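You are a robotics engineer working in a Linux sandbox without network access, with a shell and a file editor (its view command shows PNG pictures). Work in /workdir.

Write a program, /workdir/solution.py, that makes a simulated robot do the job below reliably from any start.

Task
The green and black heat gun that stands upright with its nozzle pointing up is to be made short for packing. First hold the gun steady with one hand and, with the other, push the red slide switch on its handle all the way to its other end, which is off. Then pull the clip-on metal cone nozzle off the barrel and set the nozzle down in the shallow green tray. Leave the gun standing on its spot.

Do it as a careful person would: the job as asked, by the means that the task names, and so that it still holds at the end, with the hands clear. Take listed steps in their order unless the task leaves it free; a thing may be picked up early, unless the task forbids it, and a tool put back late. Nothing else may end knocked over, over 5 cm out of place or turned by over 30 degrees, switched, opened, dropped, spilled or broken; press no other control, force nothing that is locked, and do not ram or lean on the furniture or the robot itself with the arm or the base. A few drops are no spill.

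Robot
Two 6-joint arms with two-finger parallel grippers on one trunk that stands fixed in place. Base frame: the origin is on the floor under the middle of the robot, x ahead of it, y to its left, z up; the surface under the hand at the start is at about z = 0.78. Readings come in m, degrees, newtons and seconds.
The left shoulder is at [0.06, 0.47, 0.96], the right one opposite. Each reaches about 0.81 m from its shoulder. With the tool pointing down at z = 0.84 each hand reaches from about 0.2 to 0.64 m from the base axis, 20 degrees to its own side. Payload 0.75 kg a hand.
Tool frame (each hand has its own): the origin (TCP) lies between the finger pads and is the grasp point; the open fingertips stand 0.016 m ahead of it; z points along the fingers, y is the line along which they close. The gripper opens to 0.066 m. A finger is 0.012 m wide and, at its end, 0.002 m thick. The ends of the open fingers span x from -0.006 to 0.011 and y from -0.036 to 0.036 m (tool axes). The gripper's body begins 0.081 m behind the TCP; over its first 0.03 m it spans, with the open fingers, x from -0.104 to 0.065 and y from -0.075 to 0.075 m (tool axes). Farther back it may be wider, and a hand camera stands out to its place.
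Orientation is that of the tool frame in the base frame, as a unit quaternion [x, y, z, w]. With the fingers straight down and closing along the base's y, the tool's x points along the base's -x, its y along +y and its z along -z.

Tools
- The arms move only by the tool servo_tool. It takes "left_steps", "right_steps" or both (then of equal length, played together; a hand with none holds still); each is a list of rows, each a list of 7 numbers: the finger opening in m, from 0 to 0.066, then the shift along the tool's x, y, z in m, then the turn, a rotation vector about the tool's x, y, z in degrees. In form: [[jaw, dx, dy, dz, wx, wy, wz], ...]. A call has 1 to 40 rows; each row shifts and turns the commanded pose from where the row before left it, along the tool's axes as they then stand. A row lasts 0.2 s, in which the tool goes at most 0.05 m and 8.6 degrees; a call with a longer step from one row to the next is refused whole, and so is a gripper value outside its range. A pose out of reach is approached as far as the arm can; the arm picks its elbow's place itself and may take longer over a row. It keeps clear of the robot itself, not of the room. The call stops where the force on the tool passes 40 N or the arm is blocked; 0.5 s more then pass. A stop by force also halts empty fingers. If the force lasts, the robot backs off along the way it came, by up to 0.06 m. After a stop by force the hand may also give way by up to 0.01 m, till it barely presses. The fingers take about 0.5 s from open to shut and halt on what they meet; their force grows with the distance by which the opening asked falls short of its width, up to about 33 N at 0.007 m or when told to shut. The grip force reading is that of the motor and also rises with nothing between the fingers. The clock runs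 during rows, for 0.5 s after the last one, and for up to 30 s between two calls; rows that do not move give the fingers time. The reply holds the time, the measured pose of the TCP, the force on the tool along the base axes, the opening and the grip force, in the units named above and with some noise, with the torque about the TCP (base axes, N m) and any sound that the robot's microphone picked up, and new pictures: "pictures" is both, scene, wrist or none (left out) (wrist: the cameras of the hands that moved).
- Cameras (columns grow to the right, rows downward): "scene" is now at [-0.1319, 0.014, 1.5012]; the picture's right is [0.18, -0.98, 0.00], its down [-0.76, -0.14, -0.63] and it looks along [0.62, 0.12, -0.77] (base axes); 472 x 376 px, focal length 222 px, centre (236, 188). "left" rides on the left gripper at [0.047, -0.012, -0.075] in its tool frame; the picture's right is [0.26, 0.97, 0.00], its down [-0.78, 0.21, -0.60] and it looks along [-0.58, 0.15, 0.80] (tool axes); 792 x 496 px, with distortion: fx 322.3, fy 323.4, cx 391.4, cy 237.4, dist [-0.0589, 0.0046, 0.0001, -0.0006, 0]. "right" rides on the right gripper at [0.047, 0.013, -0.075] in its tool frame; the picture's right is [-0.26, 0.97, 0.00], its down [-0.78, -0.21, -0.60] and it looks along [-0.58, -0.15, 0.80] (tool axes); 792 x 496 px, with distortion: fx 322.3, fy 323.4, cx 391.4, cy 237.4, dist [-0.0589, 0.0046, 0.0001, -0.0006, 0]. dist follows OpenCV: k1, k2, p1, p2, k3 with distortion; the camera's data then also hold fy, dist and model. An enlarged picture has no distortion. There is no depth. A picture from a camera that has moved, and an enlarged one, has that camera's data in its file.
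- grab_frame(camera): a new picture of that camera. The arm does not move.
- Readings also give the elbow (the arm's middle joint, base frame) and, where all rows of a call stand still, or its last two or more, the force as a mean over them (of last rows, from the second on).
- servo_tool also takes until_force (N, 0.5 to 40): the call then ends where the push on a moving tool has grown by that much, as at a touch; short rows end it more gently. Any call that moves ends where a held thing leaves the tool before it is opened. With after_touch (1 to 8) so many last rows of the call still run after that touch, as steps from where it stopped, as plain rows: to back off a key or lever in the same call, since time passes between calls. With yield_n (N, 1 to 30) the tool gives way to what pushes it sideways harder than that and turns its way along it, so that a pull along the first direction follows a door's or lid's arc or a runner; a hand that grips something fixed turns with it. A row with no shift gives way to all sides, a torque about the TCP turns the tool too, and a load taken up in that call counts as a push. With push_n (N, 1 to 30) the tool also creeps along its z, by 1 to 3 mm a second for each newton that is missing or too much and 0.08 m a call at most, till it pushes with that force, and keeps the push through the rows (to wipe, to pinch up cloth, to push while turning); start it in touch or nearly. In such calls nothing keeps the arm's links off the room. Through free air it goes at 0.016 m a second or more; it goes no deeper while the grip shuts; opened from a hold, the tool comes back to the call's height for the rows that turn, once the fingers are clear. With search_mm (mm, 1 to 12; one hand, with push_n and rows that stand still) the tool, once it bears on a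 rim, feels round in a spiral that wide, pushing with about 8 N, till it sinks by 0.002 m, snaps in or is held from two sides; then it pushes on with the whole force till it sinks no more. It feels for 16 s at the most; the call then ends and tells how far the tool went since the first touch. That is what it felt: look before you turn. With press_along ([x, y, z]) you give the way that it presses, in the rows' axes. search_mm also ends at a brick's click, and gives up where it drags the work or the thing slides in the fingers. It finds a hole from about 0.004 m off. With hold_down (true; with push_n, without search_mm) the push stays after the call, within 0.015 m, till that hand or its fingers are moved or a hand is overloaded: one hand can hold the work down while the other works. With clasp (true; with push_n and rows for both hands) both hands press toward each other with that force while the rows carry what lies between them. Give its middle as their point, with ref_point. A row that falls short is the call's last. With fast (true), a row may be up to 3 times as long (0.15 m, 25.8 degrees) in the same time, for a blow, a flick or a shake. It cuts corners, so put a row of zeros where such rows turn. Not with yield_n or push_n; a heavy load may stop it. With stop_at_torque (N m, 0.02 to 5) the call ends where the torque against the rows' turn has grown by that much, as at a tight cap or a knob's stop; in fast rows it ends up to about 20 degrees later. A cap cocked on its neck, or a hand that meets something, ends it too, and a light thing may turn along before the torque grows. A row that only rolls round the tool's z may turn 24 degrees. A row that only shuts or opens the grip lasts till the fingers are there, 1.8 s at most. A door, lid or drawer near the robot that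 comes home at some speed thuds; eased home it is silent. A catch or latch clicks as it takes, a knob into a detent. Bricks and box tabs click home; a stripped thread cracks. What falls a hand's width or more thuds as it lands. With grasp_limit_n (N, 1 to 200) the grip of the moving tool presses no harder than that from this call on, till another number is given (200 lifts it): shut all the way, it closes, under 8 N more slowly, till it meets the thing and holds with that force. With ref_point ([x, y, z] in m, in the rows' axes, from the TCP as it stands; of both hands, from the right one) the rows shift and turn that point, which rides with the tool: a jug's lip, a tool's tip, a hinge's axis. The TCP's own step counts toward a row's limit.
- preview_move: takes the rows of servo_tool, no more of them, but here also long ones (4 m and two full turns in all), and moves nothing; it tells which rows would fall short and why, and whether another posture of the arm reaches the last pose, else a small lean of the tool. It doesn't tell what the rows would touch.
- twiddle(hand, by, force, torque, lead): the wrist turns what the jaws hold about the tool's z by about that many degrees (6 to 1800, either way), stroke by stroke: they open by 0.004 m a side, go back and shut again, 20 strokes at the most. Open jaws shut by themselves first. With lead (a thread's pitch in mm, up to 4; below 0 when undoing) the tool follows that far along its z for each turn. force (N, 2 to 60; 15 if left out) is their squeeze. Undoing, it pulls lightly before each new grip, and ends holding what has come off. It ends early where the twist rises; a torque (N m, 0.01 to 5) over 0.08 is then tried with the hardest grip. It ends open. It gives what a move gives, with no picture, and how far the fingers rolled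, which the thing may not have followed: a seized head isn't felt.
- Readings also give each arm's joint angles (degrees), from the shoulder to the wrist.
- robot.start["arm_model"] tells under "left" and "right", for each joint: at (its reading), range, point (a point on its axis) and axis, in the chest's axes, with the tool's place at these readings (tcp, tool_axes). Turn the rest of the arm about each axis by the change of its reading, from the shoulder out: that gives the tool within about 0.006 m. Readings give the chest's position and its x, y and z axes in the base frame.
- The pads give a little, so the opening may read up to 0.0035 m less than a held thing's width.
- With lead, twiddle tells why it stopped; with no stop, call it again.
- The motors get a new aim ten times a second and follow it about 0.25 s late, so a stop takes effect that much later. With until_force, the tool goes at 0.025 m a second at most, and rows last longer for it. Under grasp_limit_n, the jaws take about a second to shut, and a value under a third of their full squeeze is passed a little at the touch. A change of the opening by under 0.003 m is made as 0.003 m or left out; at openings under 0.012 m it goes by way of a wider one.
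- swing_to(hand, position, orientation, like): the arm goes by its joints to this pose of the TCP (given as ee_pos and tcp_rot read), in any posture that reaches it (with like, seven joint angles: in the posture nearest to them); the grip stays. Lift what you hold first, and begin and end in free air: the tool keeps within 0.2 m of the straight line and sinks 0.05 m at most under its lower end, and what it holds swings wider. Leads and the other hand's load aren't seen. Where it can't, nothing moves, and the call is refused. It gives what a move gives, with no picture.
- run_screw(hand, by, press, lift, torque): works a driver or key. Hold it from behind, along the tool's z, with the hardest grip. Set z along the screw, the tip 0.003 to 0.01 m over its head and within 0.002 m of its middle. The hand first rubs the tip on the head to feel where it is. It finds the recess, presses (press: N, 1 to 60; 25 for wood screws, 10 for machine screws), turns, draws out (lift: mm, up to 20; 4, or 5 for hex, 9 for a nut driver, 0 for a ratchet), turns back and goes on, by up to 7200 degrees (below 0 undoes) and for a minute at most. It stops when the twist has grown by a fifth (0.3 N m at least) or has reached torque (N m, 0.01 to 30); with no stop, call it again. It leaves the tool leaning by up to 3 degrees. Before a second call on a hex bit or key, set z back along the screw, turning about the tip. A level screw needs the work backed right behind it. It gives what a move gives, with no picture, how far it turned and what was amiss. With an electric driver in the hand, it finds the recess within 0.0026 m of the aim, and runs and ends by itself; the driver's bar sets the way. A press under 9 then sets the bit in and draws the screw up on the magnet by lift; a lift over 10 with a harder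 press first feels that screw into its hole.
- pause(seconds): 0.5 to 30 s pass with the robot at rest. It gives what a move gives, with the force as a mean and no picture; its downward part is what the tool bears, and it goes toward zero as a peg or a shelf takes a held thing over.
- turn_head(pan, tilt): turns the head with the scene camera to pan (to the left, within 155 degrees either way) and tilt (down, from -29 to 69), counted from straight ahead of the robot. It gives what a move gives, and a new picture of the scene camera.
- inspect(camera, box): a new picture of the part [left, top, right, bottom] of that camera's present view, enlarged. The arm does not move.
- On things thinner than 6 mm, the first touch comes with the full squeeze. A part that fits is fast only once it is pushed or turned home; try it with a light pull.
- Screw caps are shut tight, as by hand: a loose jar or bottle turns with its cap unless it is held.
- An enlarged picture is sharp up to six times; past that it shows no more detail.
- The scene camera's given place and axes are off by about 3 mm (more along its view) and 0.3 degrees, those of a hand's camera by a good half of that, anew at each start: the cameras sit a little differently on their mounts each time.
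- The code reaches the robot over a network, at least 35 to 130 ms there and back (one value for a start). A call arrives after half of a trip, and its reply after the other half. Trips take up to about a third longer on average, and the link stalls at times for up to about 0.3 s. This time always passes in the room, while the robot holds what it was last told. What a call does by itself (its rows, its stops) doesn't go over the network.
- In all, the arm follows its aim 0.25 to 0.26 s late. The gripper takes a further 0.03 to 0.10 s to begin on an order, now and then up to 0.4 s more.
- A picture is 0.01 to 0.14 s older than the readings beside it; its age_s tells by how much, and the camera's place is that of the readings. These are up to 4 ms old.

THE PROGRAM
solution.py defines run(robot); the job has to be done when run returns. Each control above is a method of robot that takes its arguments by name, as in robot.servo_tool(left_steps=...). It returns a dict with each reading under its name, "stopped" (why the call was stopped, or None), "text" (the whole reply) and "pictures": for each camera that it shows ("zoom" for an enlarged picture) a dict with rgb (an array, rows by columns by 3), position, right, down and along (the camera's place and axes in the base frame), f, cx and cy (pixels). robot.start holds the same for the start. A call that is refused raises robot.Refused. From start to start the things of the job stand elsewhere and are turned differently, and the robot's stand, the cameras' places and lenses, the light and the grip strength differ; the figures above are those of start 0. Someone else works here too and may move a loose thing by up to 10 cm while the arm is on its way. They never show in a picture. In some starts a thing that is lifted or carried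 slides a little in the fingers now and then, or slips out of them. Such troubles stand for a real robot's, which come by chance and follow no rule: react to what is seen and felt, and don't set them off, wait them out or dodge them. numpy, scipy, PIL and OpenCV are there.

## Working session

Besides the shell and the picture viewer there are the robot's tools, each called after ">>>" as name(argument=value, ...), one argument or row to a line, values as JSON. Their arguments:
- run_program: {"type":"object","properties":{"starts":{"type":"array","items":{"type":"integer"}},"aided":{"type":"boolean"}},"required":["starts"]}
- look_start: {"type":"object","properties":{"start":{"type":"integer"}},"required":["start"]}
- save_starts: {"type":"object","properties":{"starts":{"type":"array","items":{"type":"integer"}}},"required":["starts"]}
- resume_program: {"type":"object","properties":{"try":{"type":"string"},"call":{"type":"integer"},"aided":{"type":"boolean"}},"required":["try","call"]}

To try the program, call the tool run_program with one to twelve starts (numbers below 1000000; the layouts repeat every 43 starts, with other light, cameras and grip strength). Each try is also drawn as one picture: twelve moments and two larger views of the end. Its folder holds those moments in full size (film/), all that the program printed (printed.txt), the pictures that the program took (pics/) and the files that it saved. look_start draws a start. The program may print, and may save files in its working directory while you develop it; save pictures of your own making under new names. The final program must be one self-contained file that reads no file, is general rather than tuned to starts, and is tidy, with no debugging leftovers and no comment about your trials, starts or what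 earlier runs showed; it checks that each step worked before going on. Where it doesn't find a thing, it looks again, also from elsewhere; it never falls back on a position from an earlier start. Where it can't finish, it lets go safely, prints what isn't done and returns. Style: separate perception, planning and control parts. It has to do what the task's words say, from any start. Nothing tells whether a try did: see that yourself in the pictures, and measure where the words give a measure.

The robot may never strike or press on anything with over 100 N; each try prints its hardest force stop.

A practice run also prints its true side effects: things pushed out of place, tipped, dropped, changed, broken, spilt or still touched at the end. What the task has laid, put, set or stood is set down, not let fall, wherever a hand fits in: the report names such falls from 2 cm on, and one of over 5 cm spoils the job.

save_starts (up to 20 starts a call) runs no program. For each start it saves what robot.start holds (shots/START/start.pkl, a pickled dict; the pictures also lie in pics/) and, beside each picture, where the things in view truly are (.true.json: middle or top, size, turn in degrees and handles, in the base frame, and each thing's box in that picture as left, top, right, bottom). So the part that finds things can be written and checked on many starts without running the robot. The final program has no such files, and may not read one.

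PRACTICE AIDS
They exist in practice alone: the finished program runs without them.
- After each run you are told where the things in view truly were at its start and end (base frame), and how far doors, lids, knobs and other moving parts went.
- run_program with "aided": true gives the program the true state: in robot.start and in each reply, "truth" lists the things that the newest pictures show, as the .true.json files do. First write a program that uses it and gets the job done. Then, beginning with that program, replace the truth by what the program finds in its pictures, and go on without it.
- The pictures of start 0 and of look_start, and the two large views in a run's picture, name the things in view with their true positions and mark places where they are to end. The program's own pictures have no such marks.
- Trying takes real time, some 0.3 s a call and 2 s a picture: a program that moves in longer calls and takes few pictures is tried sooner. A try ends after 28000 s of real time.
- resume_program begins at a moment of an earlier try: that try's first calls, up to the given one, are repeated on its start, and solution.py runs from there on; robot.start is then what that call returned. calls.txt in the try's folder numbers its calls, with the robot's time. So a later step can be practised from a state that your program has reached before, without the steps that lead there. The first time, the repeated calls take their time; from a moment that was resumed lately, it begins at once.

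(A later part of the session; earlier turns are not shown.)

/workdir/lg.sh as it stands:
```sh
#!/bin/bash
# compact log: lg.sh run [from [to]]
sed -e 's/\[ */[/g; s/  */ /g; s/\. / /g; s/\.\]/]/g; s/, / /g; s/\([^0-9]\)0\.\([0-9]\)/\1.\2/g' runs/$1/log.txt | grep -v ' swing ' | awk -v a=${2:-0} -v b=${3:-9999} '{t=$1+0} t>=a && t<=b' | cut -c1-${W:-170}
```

```bash
cd /workdir; W=260 ./lg.sh 047_start1085 85 130; tail -n +1 runs/047_start1085/moves.txt | awk '$1+0>92 && $1+0<112' | cut -c1-330
```

```text
 85.0 press right [-0 -0 -14] z .9587 [7 -3 16] .0575 g[.393 -.138 .906] y-113.0 t0 sw.0 n[.454 -.163 1.047] t2
 86.4 press left [0 0 14] z 1.0261 [5 -6 -9] .0394 g[.393 -.138 .906] y-113.0 t0 sw.0 n[.454 -.163 1.048] t2
 87.7 press left [0 0 16] z 1.0261 [1 -3 -12] .0394 g[.393 -.138 .906] y-113.0 t0 sw.0 n[.454 -.163 1.048] t3
 88.7 press right [-0 -0 -18] z .9587 [4 -2 18] .0575 g[.393 -.138 .906] y-113.0 t0 sw.0 n[.454 -.163 1.048] t3
 90.0 press left [0 0 18] z 1.0273 [1 -2 -18] .0394 g[.393 -.138 .906] y-113.0 t0 sw.0 n[.454 -.163 1.049] t3
 91.4 press left [0 0 20] z 1.0273 [-5 7 -22] .0394 g[.393 -.138 .906] y-113.0 t0 sw.0 n[.454 -.163 1.049] t4
 92.3 press right [-0 -0 -22] z .9587 [-0 -5 20] .0575 g[.393 -.138 .906] y-113.0 t0 sw.0 n[.454 -.163 1.049] t4
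 93.7 press left [0 0 22] z 1.0351 [2 -2 -21] .0394 g[.393 -.138 .907] y-113.0 t0 sw.0 n[.455 -.163 1.057] t5
 95.2 ! 103 servo_tool None pop
 95.2 press left [0 0 24] z 1.0445 [14 -21 -21] .039 g[.392 -.138 .906] y-112.0 t0 sw.0 n[.457 -.162 1.067] t5
 97.1 press left [0 0 0] z 1.0381 [-10 18 16] .039 g[.392 -.139 .906] y-112.0 t0 sw.0 n[.46 -.164 1.06] t8
 98.0 press right [-0 -0 -5] z .9589 [-1 -0 -15] .0575 g[.393 -.138 .906] y-113.0 t0 sw.0 n[.46 -.165 1.061] t8
102.2 ! 107 servo_tool stopped in row 12 (left hand): the force on the tool passed its limit at 40 N (the readings are from after the stop); the commanded pose is now the measured one None
102.2 TROUBLE the left arm was stopped: stopped in row 12 (left hand): the force on the tool passed its limit at 40 N (the readings are from after the stop); the commanded pose is now the measured one g[.366 -.135 .909] y-109.0 t24 sw.0 n[.431 -.096 1.046] t22
102.2 clear_hands call 107
103.7 ! 108 swing_to stopped (right hand): the held thing left the tool; the commanded pose is now the measured one None
103.7 TROUBLE the left arm was stopped: stopped (right hand): the held thing left the tool; the commanded pose is now the measured one g[.484 -.015 .908] y-84.0 t2 sw.0 n[.546 .0 1.057] t8
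103.7 clear_hands call 108
109.2 press right [0 0 0] z .9632 [5 4 -4] .0 g[.437 .207 .82] y154.0 t100 sw.0 n[.319 .467 1.211] t54
110.2 press right [0 0 0] z .9634 [-2 0 -8] .0 g[.437 .207 .82] y154.0 t100 sw.0 n[.319 .467 1.211] t54
118.0 survey call 116
119.1 scene ov 30 .13 21 [.4467 .3126] yaw 114.7 g[.437 .207 .82] y154.0 t100 sw.0 n[.318 .467 1.211] t54
121.4 scene ov 31 .17 35 [.4156 .2734] yaw 113.4 g[.437 .207 .82] y154.0 t100 sw.0 n[.318 .468 1.211] t54
124.2 scene ov 32 .13 28 [.3939 .2853] yaw 74.4 g[.437 .207 .82] y154.0 t100 sw.0 n[.317 .468 1.211] t54
126.6 scene ov 33 .12 22 [.4123 .2897] yaw 109.2 g[.437 .207 .82] y154.0 t100 sw.0 n[.317 .468 1.211] t54
126.6 TROUBLE the standing gun and the tray were not found g[.437 .207 .82] y154.0 t100 sw.0 n[.317 .468 1.211] t54
126.6 clear_hands call 124
126.6 survey call 124
128.9 scene ov 34 .13 31 [.4435 .3224] yaw 15.1 g[.437 .207 .82] y154.0 t100 sw.0 n[.317 .468 1.211] t54
93 82.7 l 4 [ 0.4278 -0.1685  1.0249] [ 54.5  47.2  60.2 -54.5 -25.9  50.5] F [ 3. -2. -6.] 0.0394 [-22.7   0.4   0.2]
94 84.1 l 4 [ 0.4281 -0.1687  1.0254] [ 54.6  47.2  60.2 -53.7 -25.9  50.4] F [ 2. -1. -7.] 0.0394 [-7.1  0.  -0.3]
95 85.0 r 2 [ 0.4591 -0.1655  0.9587] [ 28.2  22.3 129.1 -25.9 -66.   10.7] F [ 7. -3. 16.] 0.0575 [ 7.2  2.  -1. ]
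96 86.4 l 4 [ 0.428  -0.1689  1.0261] [ 54.7  47.2  60.3 -52.5 -25.9  49.8] F [ 5. -7. -9.] 0.0394 [-7.1 -0.  -0.3]
97 87.7 l 4 [ 0.4279 -0.1689  1.0261] [ 54.7  47.2  60.3 -52.6 -25.9  50.2] F [  1.  -2. -13.] 0.0394 [-7.1 -0.1 -0.2]
98 88.7 r 2 [ 0.4591 -0.1657  0.9587] [ 28.2  22.3 129.1 -25.8 -66.   10.6] F [ 4. -2. 18.] 0.0575 [ 7.2  2.1 -1. ]
99 90.0 l 4 [ 0.4283 -0.1692  1.0273] [ 54.7  47.3  60.3 -51.7 -26.   49.7] F [ -4.   4. -20.] 0.0394 [-7.1 -0.1 -0.2]
100 91.4 l 4 [ 0.4283 -0.1692  1.0273] [ 54.7  47.3  60.2 -52.4 -26.   51. ] F [ -6.   6. -22.] 0.0394 [-7.1 -0.2 -0.2]
101 92.3 r 2 [ 0.4592 -0.1658  0.9587] [ 28.2  22.3 129.1 -25.9 -66.   10.7] F [-0. -5. 20.] 0.0575 [ 7.2  2.1 -1. ]
102 93.7 l 4 [ 0.4291 -0.1697  1.0351] [ 54.7  47.3  59.6 -50.5 -26.5  50.3] F [  6.  -7. -18.] 0.0394 [-7.1 -0.2 -0.2]
103 95.2 l 4 [ 0.4304 -0.1704  1.0445] [ 54.6  47.2  58.7 -50.  -26.7  50.5] F [ 18. -28. -20.] 0.039 [-7.1 -0.3 -0.1]
104 97.1 l 3 [ 0.4331 -0.1709  1.0381] [ 54.5  48.1  58.3 -49.1 -27.1  51.1] F [-10.  18.  16.] 0.039 [65.5  4.6  2.6]
105 98.0 r 2 [ 0.4595 -0.1661  0.9589] [ 28.1  22.3 129.1 -26.  -66.   10.4] F [ -1.  -0. -15.] 0.0575 [-30.7  -8.6   2.7]
106 99.4 l 4 [ 0.4299 -0.1736  1.03  ] [ 54.6  47.7  56.4 -66.4 -23.1  63.7] F [ 1. -2.  4.] 0.0388 [-38.8  -4.1  -3. ]
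107 102.2 l 13 [ 0.4064 -0.1054  1.0233] [ 52.1  34.   82.7 -50.5 -31.4  44.5] F [-9. 12. -2.] 0.0387 [   0.6   -0.  -102.7]
```

View /workdir/runs/047_start1085/film.png

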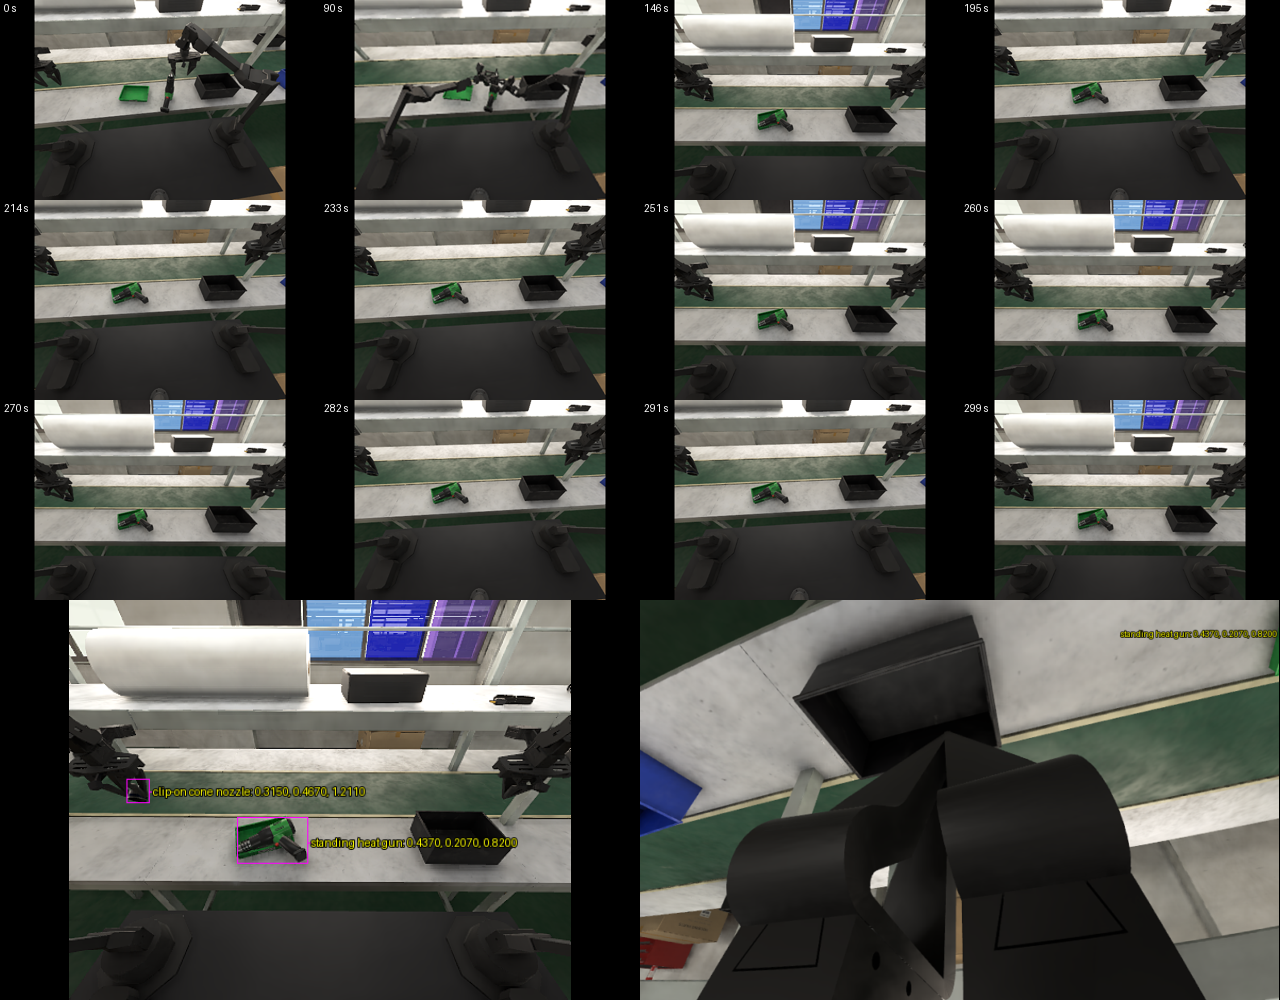

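```bash
cd /workdir; cat parts/00_head.py parts/10_kin.py parts/20_shapes.py
```

```text
"""Makes the standing heat gun short for packing.

One hand holds the gun down by its barrel while the other pushes the slide switch to off. Then the
nozzle is pulled off by its collar and stood in the green tray. If the gun stands where only one arm
can work on it, it is first stood nearer and afterwards put back on its spot.

Things are found by fitting outlines of their known shapes to the pictures: roughly with the head's
camera, and then with the camera of the hand that approaches them, which also takes out that arm's
own error. Poses are 4 x 4 matrices in the base frame; lengths are in metres.
"""
import functools
import itertools

import cv2
import numpy as np
from scipy import ndimage
from scipy.sparse.csgraph import dijkstra
from scipy.spatial.distance import cdist
from scipy.spatial.transform import Rotation

UP = np.array([0.0, 0.0, 1.0])
BENCH = 0.78


class Trouble(Exception):
    """A step could not be done."""


# ----------------------------------------------------------------------------------------------
# Geometry and kinematics
# ----------------------------------------------------------------------------------------------

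def unit(v):
    v = np.asarray(v, float)
    return v / np.linalg.norm(v, axis=-1, keepdims=True)


def rot(vec):
    """Rotation matrix of a rotation vector in radians."""
    return Rotation.from_rotvec(vec).as_matrix()


def rotvec(matrix):
    return Rotation.from_matrix(matrix).as_rotvec()


def pose(position, matrix=None):
    T = np.eye(4)
    T[:3, 3] = position
    if matrix is not None:
        T[:3, :3] = matrix
    return T


def inv(T):
    return pose(-T[:3, :3].T @ T[:3, 3], T[:3, :3].T)


def apply(T, points):
    return np.asarray(points, float) @ T[:3, :3].T + T[:3, 3]


def shifted(T, shift):
    """The pose T moved by a shift in base axes."""
    return pose(T[:3, 3] + shift, T[:3, :3])


def backed(T, distance):
    """The tool pose T drawn back along its fingers."""
    return shifted(T, -distance * T[:3, 2])


def standing(x, y, yaw):
    """The pose of something that stands on the bench."""
    return pose([x, y, BENCH], rot([0, 0, yaw]))


def heading(vector):
    return np.arctan2(vector[1], vector[0])


def tilt_of(T):
    """By how many degrees a pose's z leans from the vertical."""
    return np.degrees(np.arccos(np.clip(T[2, 2], -1, 1)))


def distance_between(one, other):
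    """How far two poses of the gun differ, at its barrel or half way along its handle."""
    return np.linalg.norm((one - other) @ [[0, 0.08], [0, 0], [0, 0], [1, 1]], axis=0).max()


def tool_axes(azimuth, pitch, roll):
    """Fingers toward azimuth, pitched down; at roll 0 they close level with the camera below (radians)."""
    z = np.array([np.cos(pitch) * np.cos(azimuth), np.cos(pitch) * np.sin(azimuth), -np.sin(pitch)])
    y = np.array([-np.sin(azimuth), np.cos(azimuth), 0.0])
    x = np.cross(y, z)
    c, s = np.cos(roll), np.sin(roll)
    return np.column_stack([c * x + s * y, c * y - s * x, z])


def line(start, end, step, degrees):
    """Poses from just after start up to end, at most step metres and so many degrees apart."""
    shift, turn = end[:3, 3] - start[:3, 3], rotvec(start[:3, :3].T @ end[:3, :3])
    count = int(max(1, np.ceil(np.linalg.norm(shift) / step), np.ceil(np.degrees(np.linalg.norm(turn)) / degrees)))
    return [pose(start[:3, 3] + shift * t, start[:3, :3] @ rot(turn * t)) for t in np.arange(1, count + 1) / count]


class Kinematics:
    """One arm: waist, shoulder, elbow and a spherical wrist. Angles are in radians."""
    UPPER, FORE, HAND = np.array([0.0596, 0.3]), 0.3, 0.1997

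    def __init__(self, model, chest):
        used = [j for j, (lo, hi) in enumerate(model['range']) if hi > lo]
        self.used = used
        self.limits = np.radians(np.array(model['range'])[used])
        self.shoulder = np.array(model['point'][1]) + chest
        self.sign = float(np.sign(model['axis'][0][2]))

    def from_reading(self, degrees):
        return np.radians(np.array(degrees)[self.used])

    def to_reading(self, q):
        out = np.zeros(7)
        out[self.used] = np.degrees(q)
        return out.tolist()

    @staticmethod
    def _rz(a):
        c, s = np.cos(a), np.sin(a)
        return np.array([[c, -s, 0], [s, c, 0], [0, 0, 1.0]])

    @staticmethod
    def _ry(a):
        c, s = np.cos(a), np.sin(a)
        return np.array([[c, 0, s], [0, 1.0, 0], [-s, 0, c]])

    def forward(self, q):
        """Tool pose, elbow and wrist."""
        upper = self._rz(self.sign * q[0]) @ self._ry(q[1])
        elbow = self.shoulder + upper @ [self.UPPER[0], 0, self.UPPER[1]]
        fore = upper @ self._ry(q[2])
        wrist = elbow + self.FORE * fore[:, 2]
        R = fore @ self._rz(self.sign * q[3]) @ self._ry(q[4]) @ self._rz(self.sign * q[5])
        return pose(wrist + self.HAND * R[:, 2], R), elbow, wrist

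    def solutions(self, T, margin=0.0):
        """Elbow-up postures that reach the tool pose T with this margin to the joints' ends."""
        d = T[:3, 3] - self.HAND * T[:3, 2] - self.shoulder
        upper, lean = np.hypot(*self.UPPER), np.arctan2(*self.UPPER)
        span = np.linalg.norm(d)
        cos_bend = (span ** 2 - upper ** 2 - self.FORE ** 2) / (2 * upper * self.FORE)
        if abs(cos_bend) > 1:
            return []
        bend, waist = np.arccos(cos_bend), np.arctan2(d[1], d[0])
        lift = np.arctan2(np.hypot(d[0], d[1]), d[2]) - lean - np.arctan2(
            self.FORE * np.sin(bend), upper + self.FORE * cos_bend)
        W = (self._rz(waist) @ self._ry(lift + bend + lean)).T @ T[:3, :3]
        found = []
        for s in (1, -1):
            q = np.array([self.sign * waist, lift, bend + lean,
                          self.sign * np.arctan2(s * W[1, 2], s * W[0, 2]),
                          s * np.arccos(np.clip(W[2, 2], -1, 1)),
                          self.sign * np.arctan2(s * W[2, 1], -s * W[2, 0])])
            if np.all(q > self.limits[:, 0] + margin) and np.all(q < self.limits[:, 1] - margin):
                found.append(q)
        return found

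    def nearest(self, T, like, margin=0.0):
        found = self.solutions(T, margin)
        return min(found, key=lambda q: np.abs(q - like).sum()) if found else None

    def jacobian(self, q):
        """Shift of the TCP for each joint's turn."""
        here = self.forward(q)[0][:3, 3]
        return np.column_stack([(self.forward(q + 1e-6 * step)[0][:3, 3] - here) / 1e-6 for step in np.eye(6)])


# ----------------------------------------------------------------------------------------------
# Shapes. The gun's frame stands on the bench under the barrel, with x along the handle.
# ----------------------------------------------------------------------------------------------

BACKGROUND, BLACK, GREEN, RED, BLUE, METAL, CAGE, DARK_BLUE, HOLE = range(9)

SLOPE = 0.411
SLIDE = np.array([-np.cos(SLOPE), 0.0, np.sin(SLOPE)])
SLIDE_NORMAL = np.array([np.sin(SLOPE), 0.0, np.cos(SLOPE)])
SWITCH_ON = np.array([0.0761, 0.0, 0.0886])
SWITCH_HALF = np.array([0.006, 0.0081, 0.0072])
SWITCH_TRAVEL = 0.016
HANDLE = pose([0, 0, 0.0883], rot([0, np.pi / 2 + 0.397, 0]))
GRIP_BORDER = 0.0545 + 0.005 * np.minimum(np.cos(np.arange(24) * np.pi / 12), 0) ** 2
BARREL_WIDTH = 0.056
COLLAR, COLLAR_WIDTH = np.array([0.0, 0.0, 0.0095]), 0.039
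SPOUT, SPOUT_WIDTH = np.array([0.0, 0.0, 0.05]), 0.012
CAGE_TOP, NOZZLE_FOOT = 0.232, 0.236
NOZZLE_TILTS = np.radians([0, 108.5, 35, 70, 140])
NOZZLE_PROFILE = [(0.0, 0.001), (0.0, 0.0177), (0.0, 0.0194), (0.0023, 0.0194), (0.009, 0.0194), (0.0158, 0.0194),
                  (0.0432, 0.0063), (0.06, 0.0048), (0.06, 0.0039), (0.06, 0.001)]
TRAY_HALF = np.array([0.12, 0.085])
TRAY_HEIGHT, TRAY_FLOOR = 0.03, 0.004


def oval(a, b=None, power=2.0):
    t = np.arange(24) * np.pi / 12
    c, s = np.cos(t), np.sin(t)
    r = (np.abs(c) ** power + np.abs(s) ** power) ** (-1 / power)
    return np.column_stack([a * r * c, (b or a) * r * s])


def octagon(a, b, cut):
    half = np.array([[a, b - cut], [a - cut, b], [cut - a, b], [-a, b - cut]])
    return np.vstack([half, -half])


def loft(sections, colours, place=np.eye(4)):
    """Closed mesh through (height, outline) sections: corners, triangles and their colours."""
    k, n = len(sections[0][1]), len(sections)
    corners = np.vstack([np.c_[xy, np.full(k, z)] for z, xy in sections]
                        + [[0, 0, sections[0][0]], [0, 0, sections[-1][0]]])
    faces, paint = [], []
    for j in range(k):
        after = (j + 1) % k
        for i in range(n - 1):
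            a, b = i * k + j, i * k + after
            faces += [(a, b, b + k), (a, b + k, a + k)]
            paint += [colours[i]] * 2
        faces += [(n * k, after, j), (n * k + 1, (n - 1) * k + j, (n - 1) * k + after)]
        paint += [colours[0], colours[-1]]
    return apply(place, corners), np.array(faces), np.array(paint)


def block(half, cut, colour, place):
    a, b, h = half
    end, side = octagon(a - cut, b - cut, 1e-5), octagon(a, b, cut)
    return loft([(-h, end), (cut - h, side), (h - cut, side), (h, end)], [colour] * 3, place)


def nozzle_part(place=np.eye(4), band=BLUE, mouth=METAL):
    return loft([(z, oval(r)) for z, r in NOZZLE_PROFILE], [mouth, METAL, METAL, band] + [METAL] * 4 + [HOLE], place)


def switch_part(slid):
    return block(SWITCH_HALF, 0.0022, RED, pose(SWITCH_ON + slid * SLIDE, rot([0, SLOPE, 0])))


@functools.lru_cache(maxsize=8)
def gun_shape(slid=0.0, nozzle=True):
    """The gun with its switch slid so far toward off (None leaves the switch out)."""
    parts = [
        loft([(0, oval(0.0305, 0.0315, 3.2)), (0.0146, oval(0.0362, power=3.2)), (0.0939, oval(0.036, power=3.2)),
              (0.123, oval(0.0364, 0.039, 2.3)), (0.1547, oval(0.0291)), (0.195, oval(0.0279)),
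              (CAGE_TOP, oval(0.027))], [BLACK, GREEN, BLACK, BLACK, BLACK, CAGE]),
        loft([(0.02, oval(0.0238, 0.0197, 2.6)), (GRIP_BORDER, oval(0.0238, 0.0197, 2.6)),
              (0.11, oval(0.0243, 0.0207, 2.6)), (0.1513, oval(0.0225, 0.0194, 2.6))], [GREEN, BLACK, BLACK], HANDLE),
        block([0.0109, 0.0355, 0.025], 0.0065, BLACK, pose([0.1548, 0, 0.025])),
        loft([(CAGE_TOP, oval(0.017)), (NOZZLE_FOOT if nozzle else 0.252, oval(0.017))], [METAL])]
    if slid is not None:
        parts.append(switch_part(slid))
    if nozzle:
        parts.append(nozzle_part(NOZZLE_SEAT))
    return Shape(parts)


class Shape:
    """A coloured triangle mesh that tells which of its edges a camera sees."""

    def __init__(self, parts):
        first = np.cumsum([0] + [len(corners) for corners, _, _ in parts])
        self.corners = np.vstack([p[0] for p in parts])
        self.faces = np.vstack([p[1] + n for p, n in zip(parts, first)])
        self.paint = np.concatenate([p[2] for p in parts])
        sides = np.sort(self.faces[:, [0, 1, 1, 2, 2, 0]].reshape(-1, 2), axis=1)
        order = np.lexsort(sides.T)
        self.edges, self.edge_faces = sides[order[::2]], (order // 3).reshape(-1, 2)

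    def outline(self, view, place, spacing=5):
        """Points on the visible silhouette and colour borders, their outward directions in the
        picture, and the colours inside and outside of them."""
        Q = apply(inv(view.T) @ place, self.corners)
        a, b, c = (Q[self.faces[:, i]] for i in range(3))
        normal = np.cross(b - a, c - a)
        offset = np.sum(normal * a, axis=1)
        front = offset < 0
        one, two = self.edge_faces.T
        border = front[one] & front[two] & (self.paint[one] != self.paint[two])
        drawn = np.flatnonzero(((front[one] != front[two]) | border) & (Q[self.edges, 2].min(axis=1) > 0.02))
        uv = view.project(Q)
        run = uv[self.edges[:, 1]] - uv[self.edges[:, 0]]
        length = np.minimum(np.linalg.norm(run[drawn], axis=1), 40 * spacing)
        ends = np.cumsum(length)
        marks = np.arange(spacing / 2, length.sum(), spacing)
        index = np.searchsorted(ends, marks)
        edge, t = drawn[index], ((ends[index] - marks) / length[index])[:, None]
        start, end = self.edges[edge].T
        X = Q[start] * (1 - t) + Q[end] * t
        a, b, c = a[front], b[front], c[front]
        through = (X @ np.cross(a, b).T <= 0) & (X @ np.cross(b, c).T <= 0) & (X @ np.cross(c, a).T <= 0)
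        depth = offset[front] / (X @ normal[front].T - 1e-18)
        covered = (through & (depth > 0) & (depth < 1 - 0.002 / np.linalg.norm(X, axis=1)[:, None])).any(axis=1)
        keep = ~covered & view.contains(view.project(X), 4)
        edge, t, start, end = edge[keep], t[keep], start[keep], end[keep]
        inner = np.where(front[one[edge]], one[edge], two[edge])
        outer = one[edge] + two[edge] - inner
        outward = unit(run[edge][:, ::-1] * [1, -1] + 1e-9)
        outward *= -np.sign(np.sum(outward * (uv[self.faces[inner]].mean(axis=1) - uv[start]), axis=1))[:, None]
        points = self.corners[start] * (1 - t) + self.corners[end] * t
        return points, outward, self.paint[inner], np.where(front[outer], self.paint[outer], BACKGROUND)


NOZZLE_SEAT = pose([0, 0, NOZZLE_FOOT])
NOZZLE_BALLS = np.array([(0, 0, 0.01, 0.021), (0, 0, 0.05, 0.012)])
NOZZLE = Shape([nozzle_part(band=DARK_BLUE, mouth=HOLE)])
SEATED_NOZZLE = Shape([nozzle_part(NOZZLE_SEAT), loft([(0.14, oval(0.029)), (CAGE_TOP, oval(0.027))], [CAGE])])


class Solid:
    """A union of boxes with rounded edges, each given as (pose of its middle, half sizes, radius)."""

    def __init__(self, boxes):
        self.boxes = list(boxes)
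        self.frames = np.array([inv(T) for T, _, _ in self.boxes])
        self.radius = np.array([[radius] for _, _, radius in self.boxes])
        self.core = np.array([[half] for _, half, _ in self.boxes]) - self.radius[..., None]

    def gap(self, balls):
        """The least distance from these balls (x, y, z, radius)."""
        local = balls[:, :3] @ self.frames[:, :3, :3].transpose(0, 2, 1) + self.frames[:, None, :3, 3]
        over = np.abs(local) - self.core
        distance = np.linalg.norm(np.maximum(over, 0), axis=2) + np.minimum(over.max(axis=2), 0)
        return np.min(distance - self.radius - balls[:, 3])

    def corners(self, pad=0.0):
        signs = np.array(list(itertools.product((-1, 1), repeat=3)))
        return [apply(T, signs * (np.array(half) + pad)) for T, half, _ in self.boxes]


def upright_box(low, high, radius=0.0):
    return pose(np.add(low, high) / 2), np.subtract(high, low) / 2, radius


def gun_solid(place):
    boxes = [upright_box([-0.037, -0.038, 0], [0.037, 0.038, 0.145], 0.02),
             upright_box([-0.028, -0.028, 0.1], [0.028, 0.028, 0.24], 0.028),
             upright_box([-0.019, -0.019, 0.2], [0.019, 0.019, 0.276], 0.019),
             upright_box([-0.007, -0.007, 0.25], [0.007, 0.007, 0.298], 0.007),
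             (HANDLE @ pose([0, 0, 0.08]), [0.024, 0.021, 0.08], 0.014),
             upright_box([0.143, -0.036, 0], [0.166, 0.036, 0.051], 0.004),
             (pose(SWITCH_ON, rot([0, SLOPE, 0])), SWITCH_HALF, 0.002)]
    return Solid((place @ T, half, radius) for T, half, radius in boxes)


def tray_walls(place):
    (a, b), h, wall = TRAY_HALF, TRAY_HEIGHT, 0.008
    boxes = [upright_box([-a, -b, 0], [wall - a, b, h]), upright_box([a - wall, -b, 0], [a, b, h]),
             upright_box([-a, -b, 0], [a, wall - b, h]), upright_box([-a, b - wall, 0], [a, b, h])]
    return [(place @ T, half, radius) for T, half, radius in boxes]


# The robot is modelled as balls (x, y, z, radius). A finger's cross-sections in the tool
# frame are z, lowest x, highest x and thickness.
FINGER = np.array([(0.016, -0.002, 0.0085, 0.0025), (-0.04, -0.015, 0.024, 0.02),
                   (-0.05, -0.018, 0.033, 0.023), (-0.07, -0.02, 0.033, 0.023)])
FINGER_TIP = np.array([0.0032, 0.0, 0.016])
HAND_CAMERA, HAND_SIGHT = np.array([0.047, 0.0, -0.075]), np.array([-0.58, 0.0, 0.8])
HAND_BALLS = np.array([(x, y, -0.088, 0.017) for x in (-0.02, 0, 0.02) for y in np.linspace(-0.062, 0.062, 7)]
                      + [(0.054, y, -0.083, 0.014) for y in (-0.012, 0.012)]
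                      + [(-0.085, y, -0.103, 0.024) for y in (-0.01, 0.01)] + [(-0.05, 0, -0.117, 0.022)]
                      + [(0, 0, z, 0.036) for z in (-0.125, -0.15, -0.175, -0.2)])


@functools.lru_cache(maxsize=64)
def finger_balls(opening):
    balls = []
    for z in (0.0145, 0.01, 0.004, -0.004, -0.014, -0.026, -0.04, -0.055):
        low, high, thick = (np.interp(-z, -FINGER[:, 0], FINGER[:, k]) for k in (1, 2, 3))
        balls += [(x, side * (opening + thick) / 2, z, thick / 2)
                  for side in (1, -1) for x in np.linspace(low + thick / 2, high - thick / 2, 3)]
    return np.array(balls)


def finger_pieces(opening, pad=0.0):
    """Convex pieces of both fingers, as corner points in the tool frame."""
    return [np.array([[x, side * (opening / 2 + y), z + pad]
                      for z, low, high, thick in pair
                      for x in np.linspace(low - pad, high + pad, 3) for y in (-pad, thick + pad)])
            for side in (1, -1) for pair in zip(FINGER, FINGER[1:])]


def fingertip_shape(opening):
    """The front part of both fingers as a hand's camera sees it."""
    sections = [(z, np.array([[low, 0], [high, 0], [high, thick], [low, thick]]) - [FINGER_TIP[0], 0.001])
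                for z, low, high, thick in ((-0.015, -0.009, 0.0156, 0.0114), (0.016, -0.002, 0.0081, 0.002))]
    return Shape([loft([(z, (xy * [1, side])[::side]) for z, xy in sections], [BLACK],
                       pose([FINGER_TIP[0], side * (opening / 2 + 0.0014), 0])) for side in (1, -1)])


def placed(T, balls):
    return np.column_stack([apply(T, balls[:, :3]), balls[:, 3]])


def arm_balls(kin, q, opening):
    """The balls of an arm's fingers and those of the rest of it, in the base frame."""
    T, elbow, wrist = kin.forward(q)
    links = np.vstack([np.linspace([*wrist, 0.04], [*elbow, 0.045], 8)[1:],
                       np.linspace([*elbow, 0.05], [*kin.shoulder, 0.05], 5)[1:]])
    return placed(T, finger_balls(round(opening, 3))), np.vstack([placed(T, HAND_BALLS), links])


def ball_gap(one, other):
    return np.min(cdist(one[:, :3], other[:, :3]) - one[:, 3:] - other[:, 3])
```

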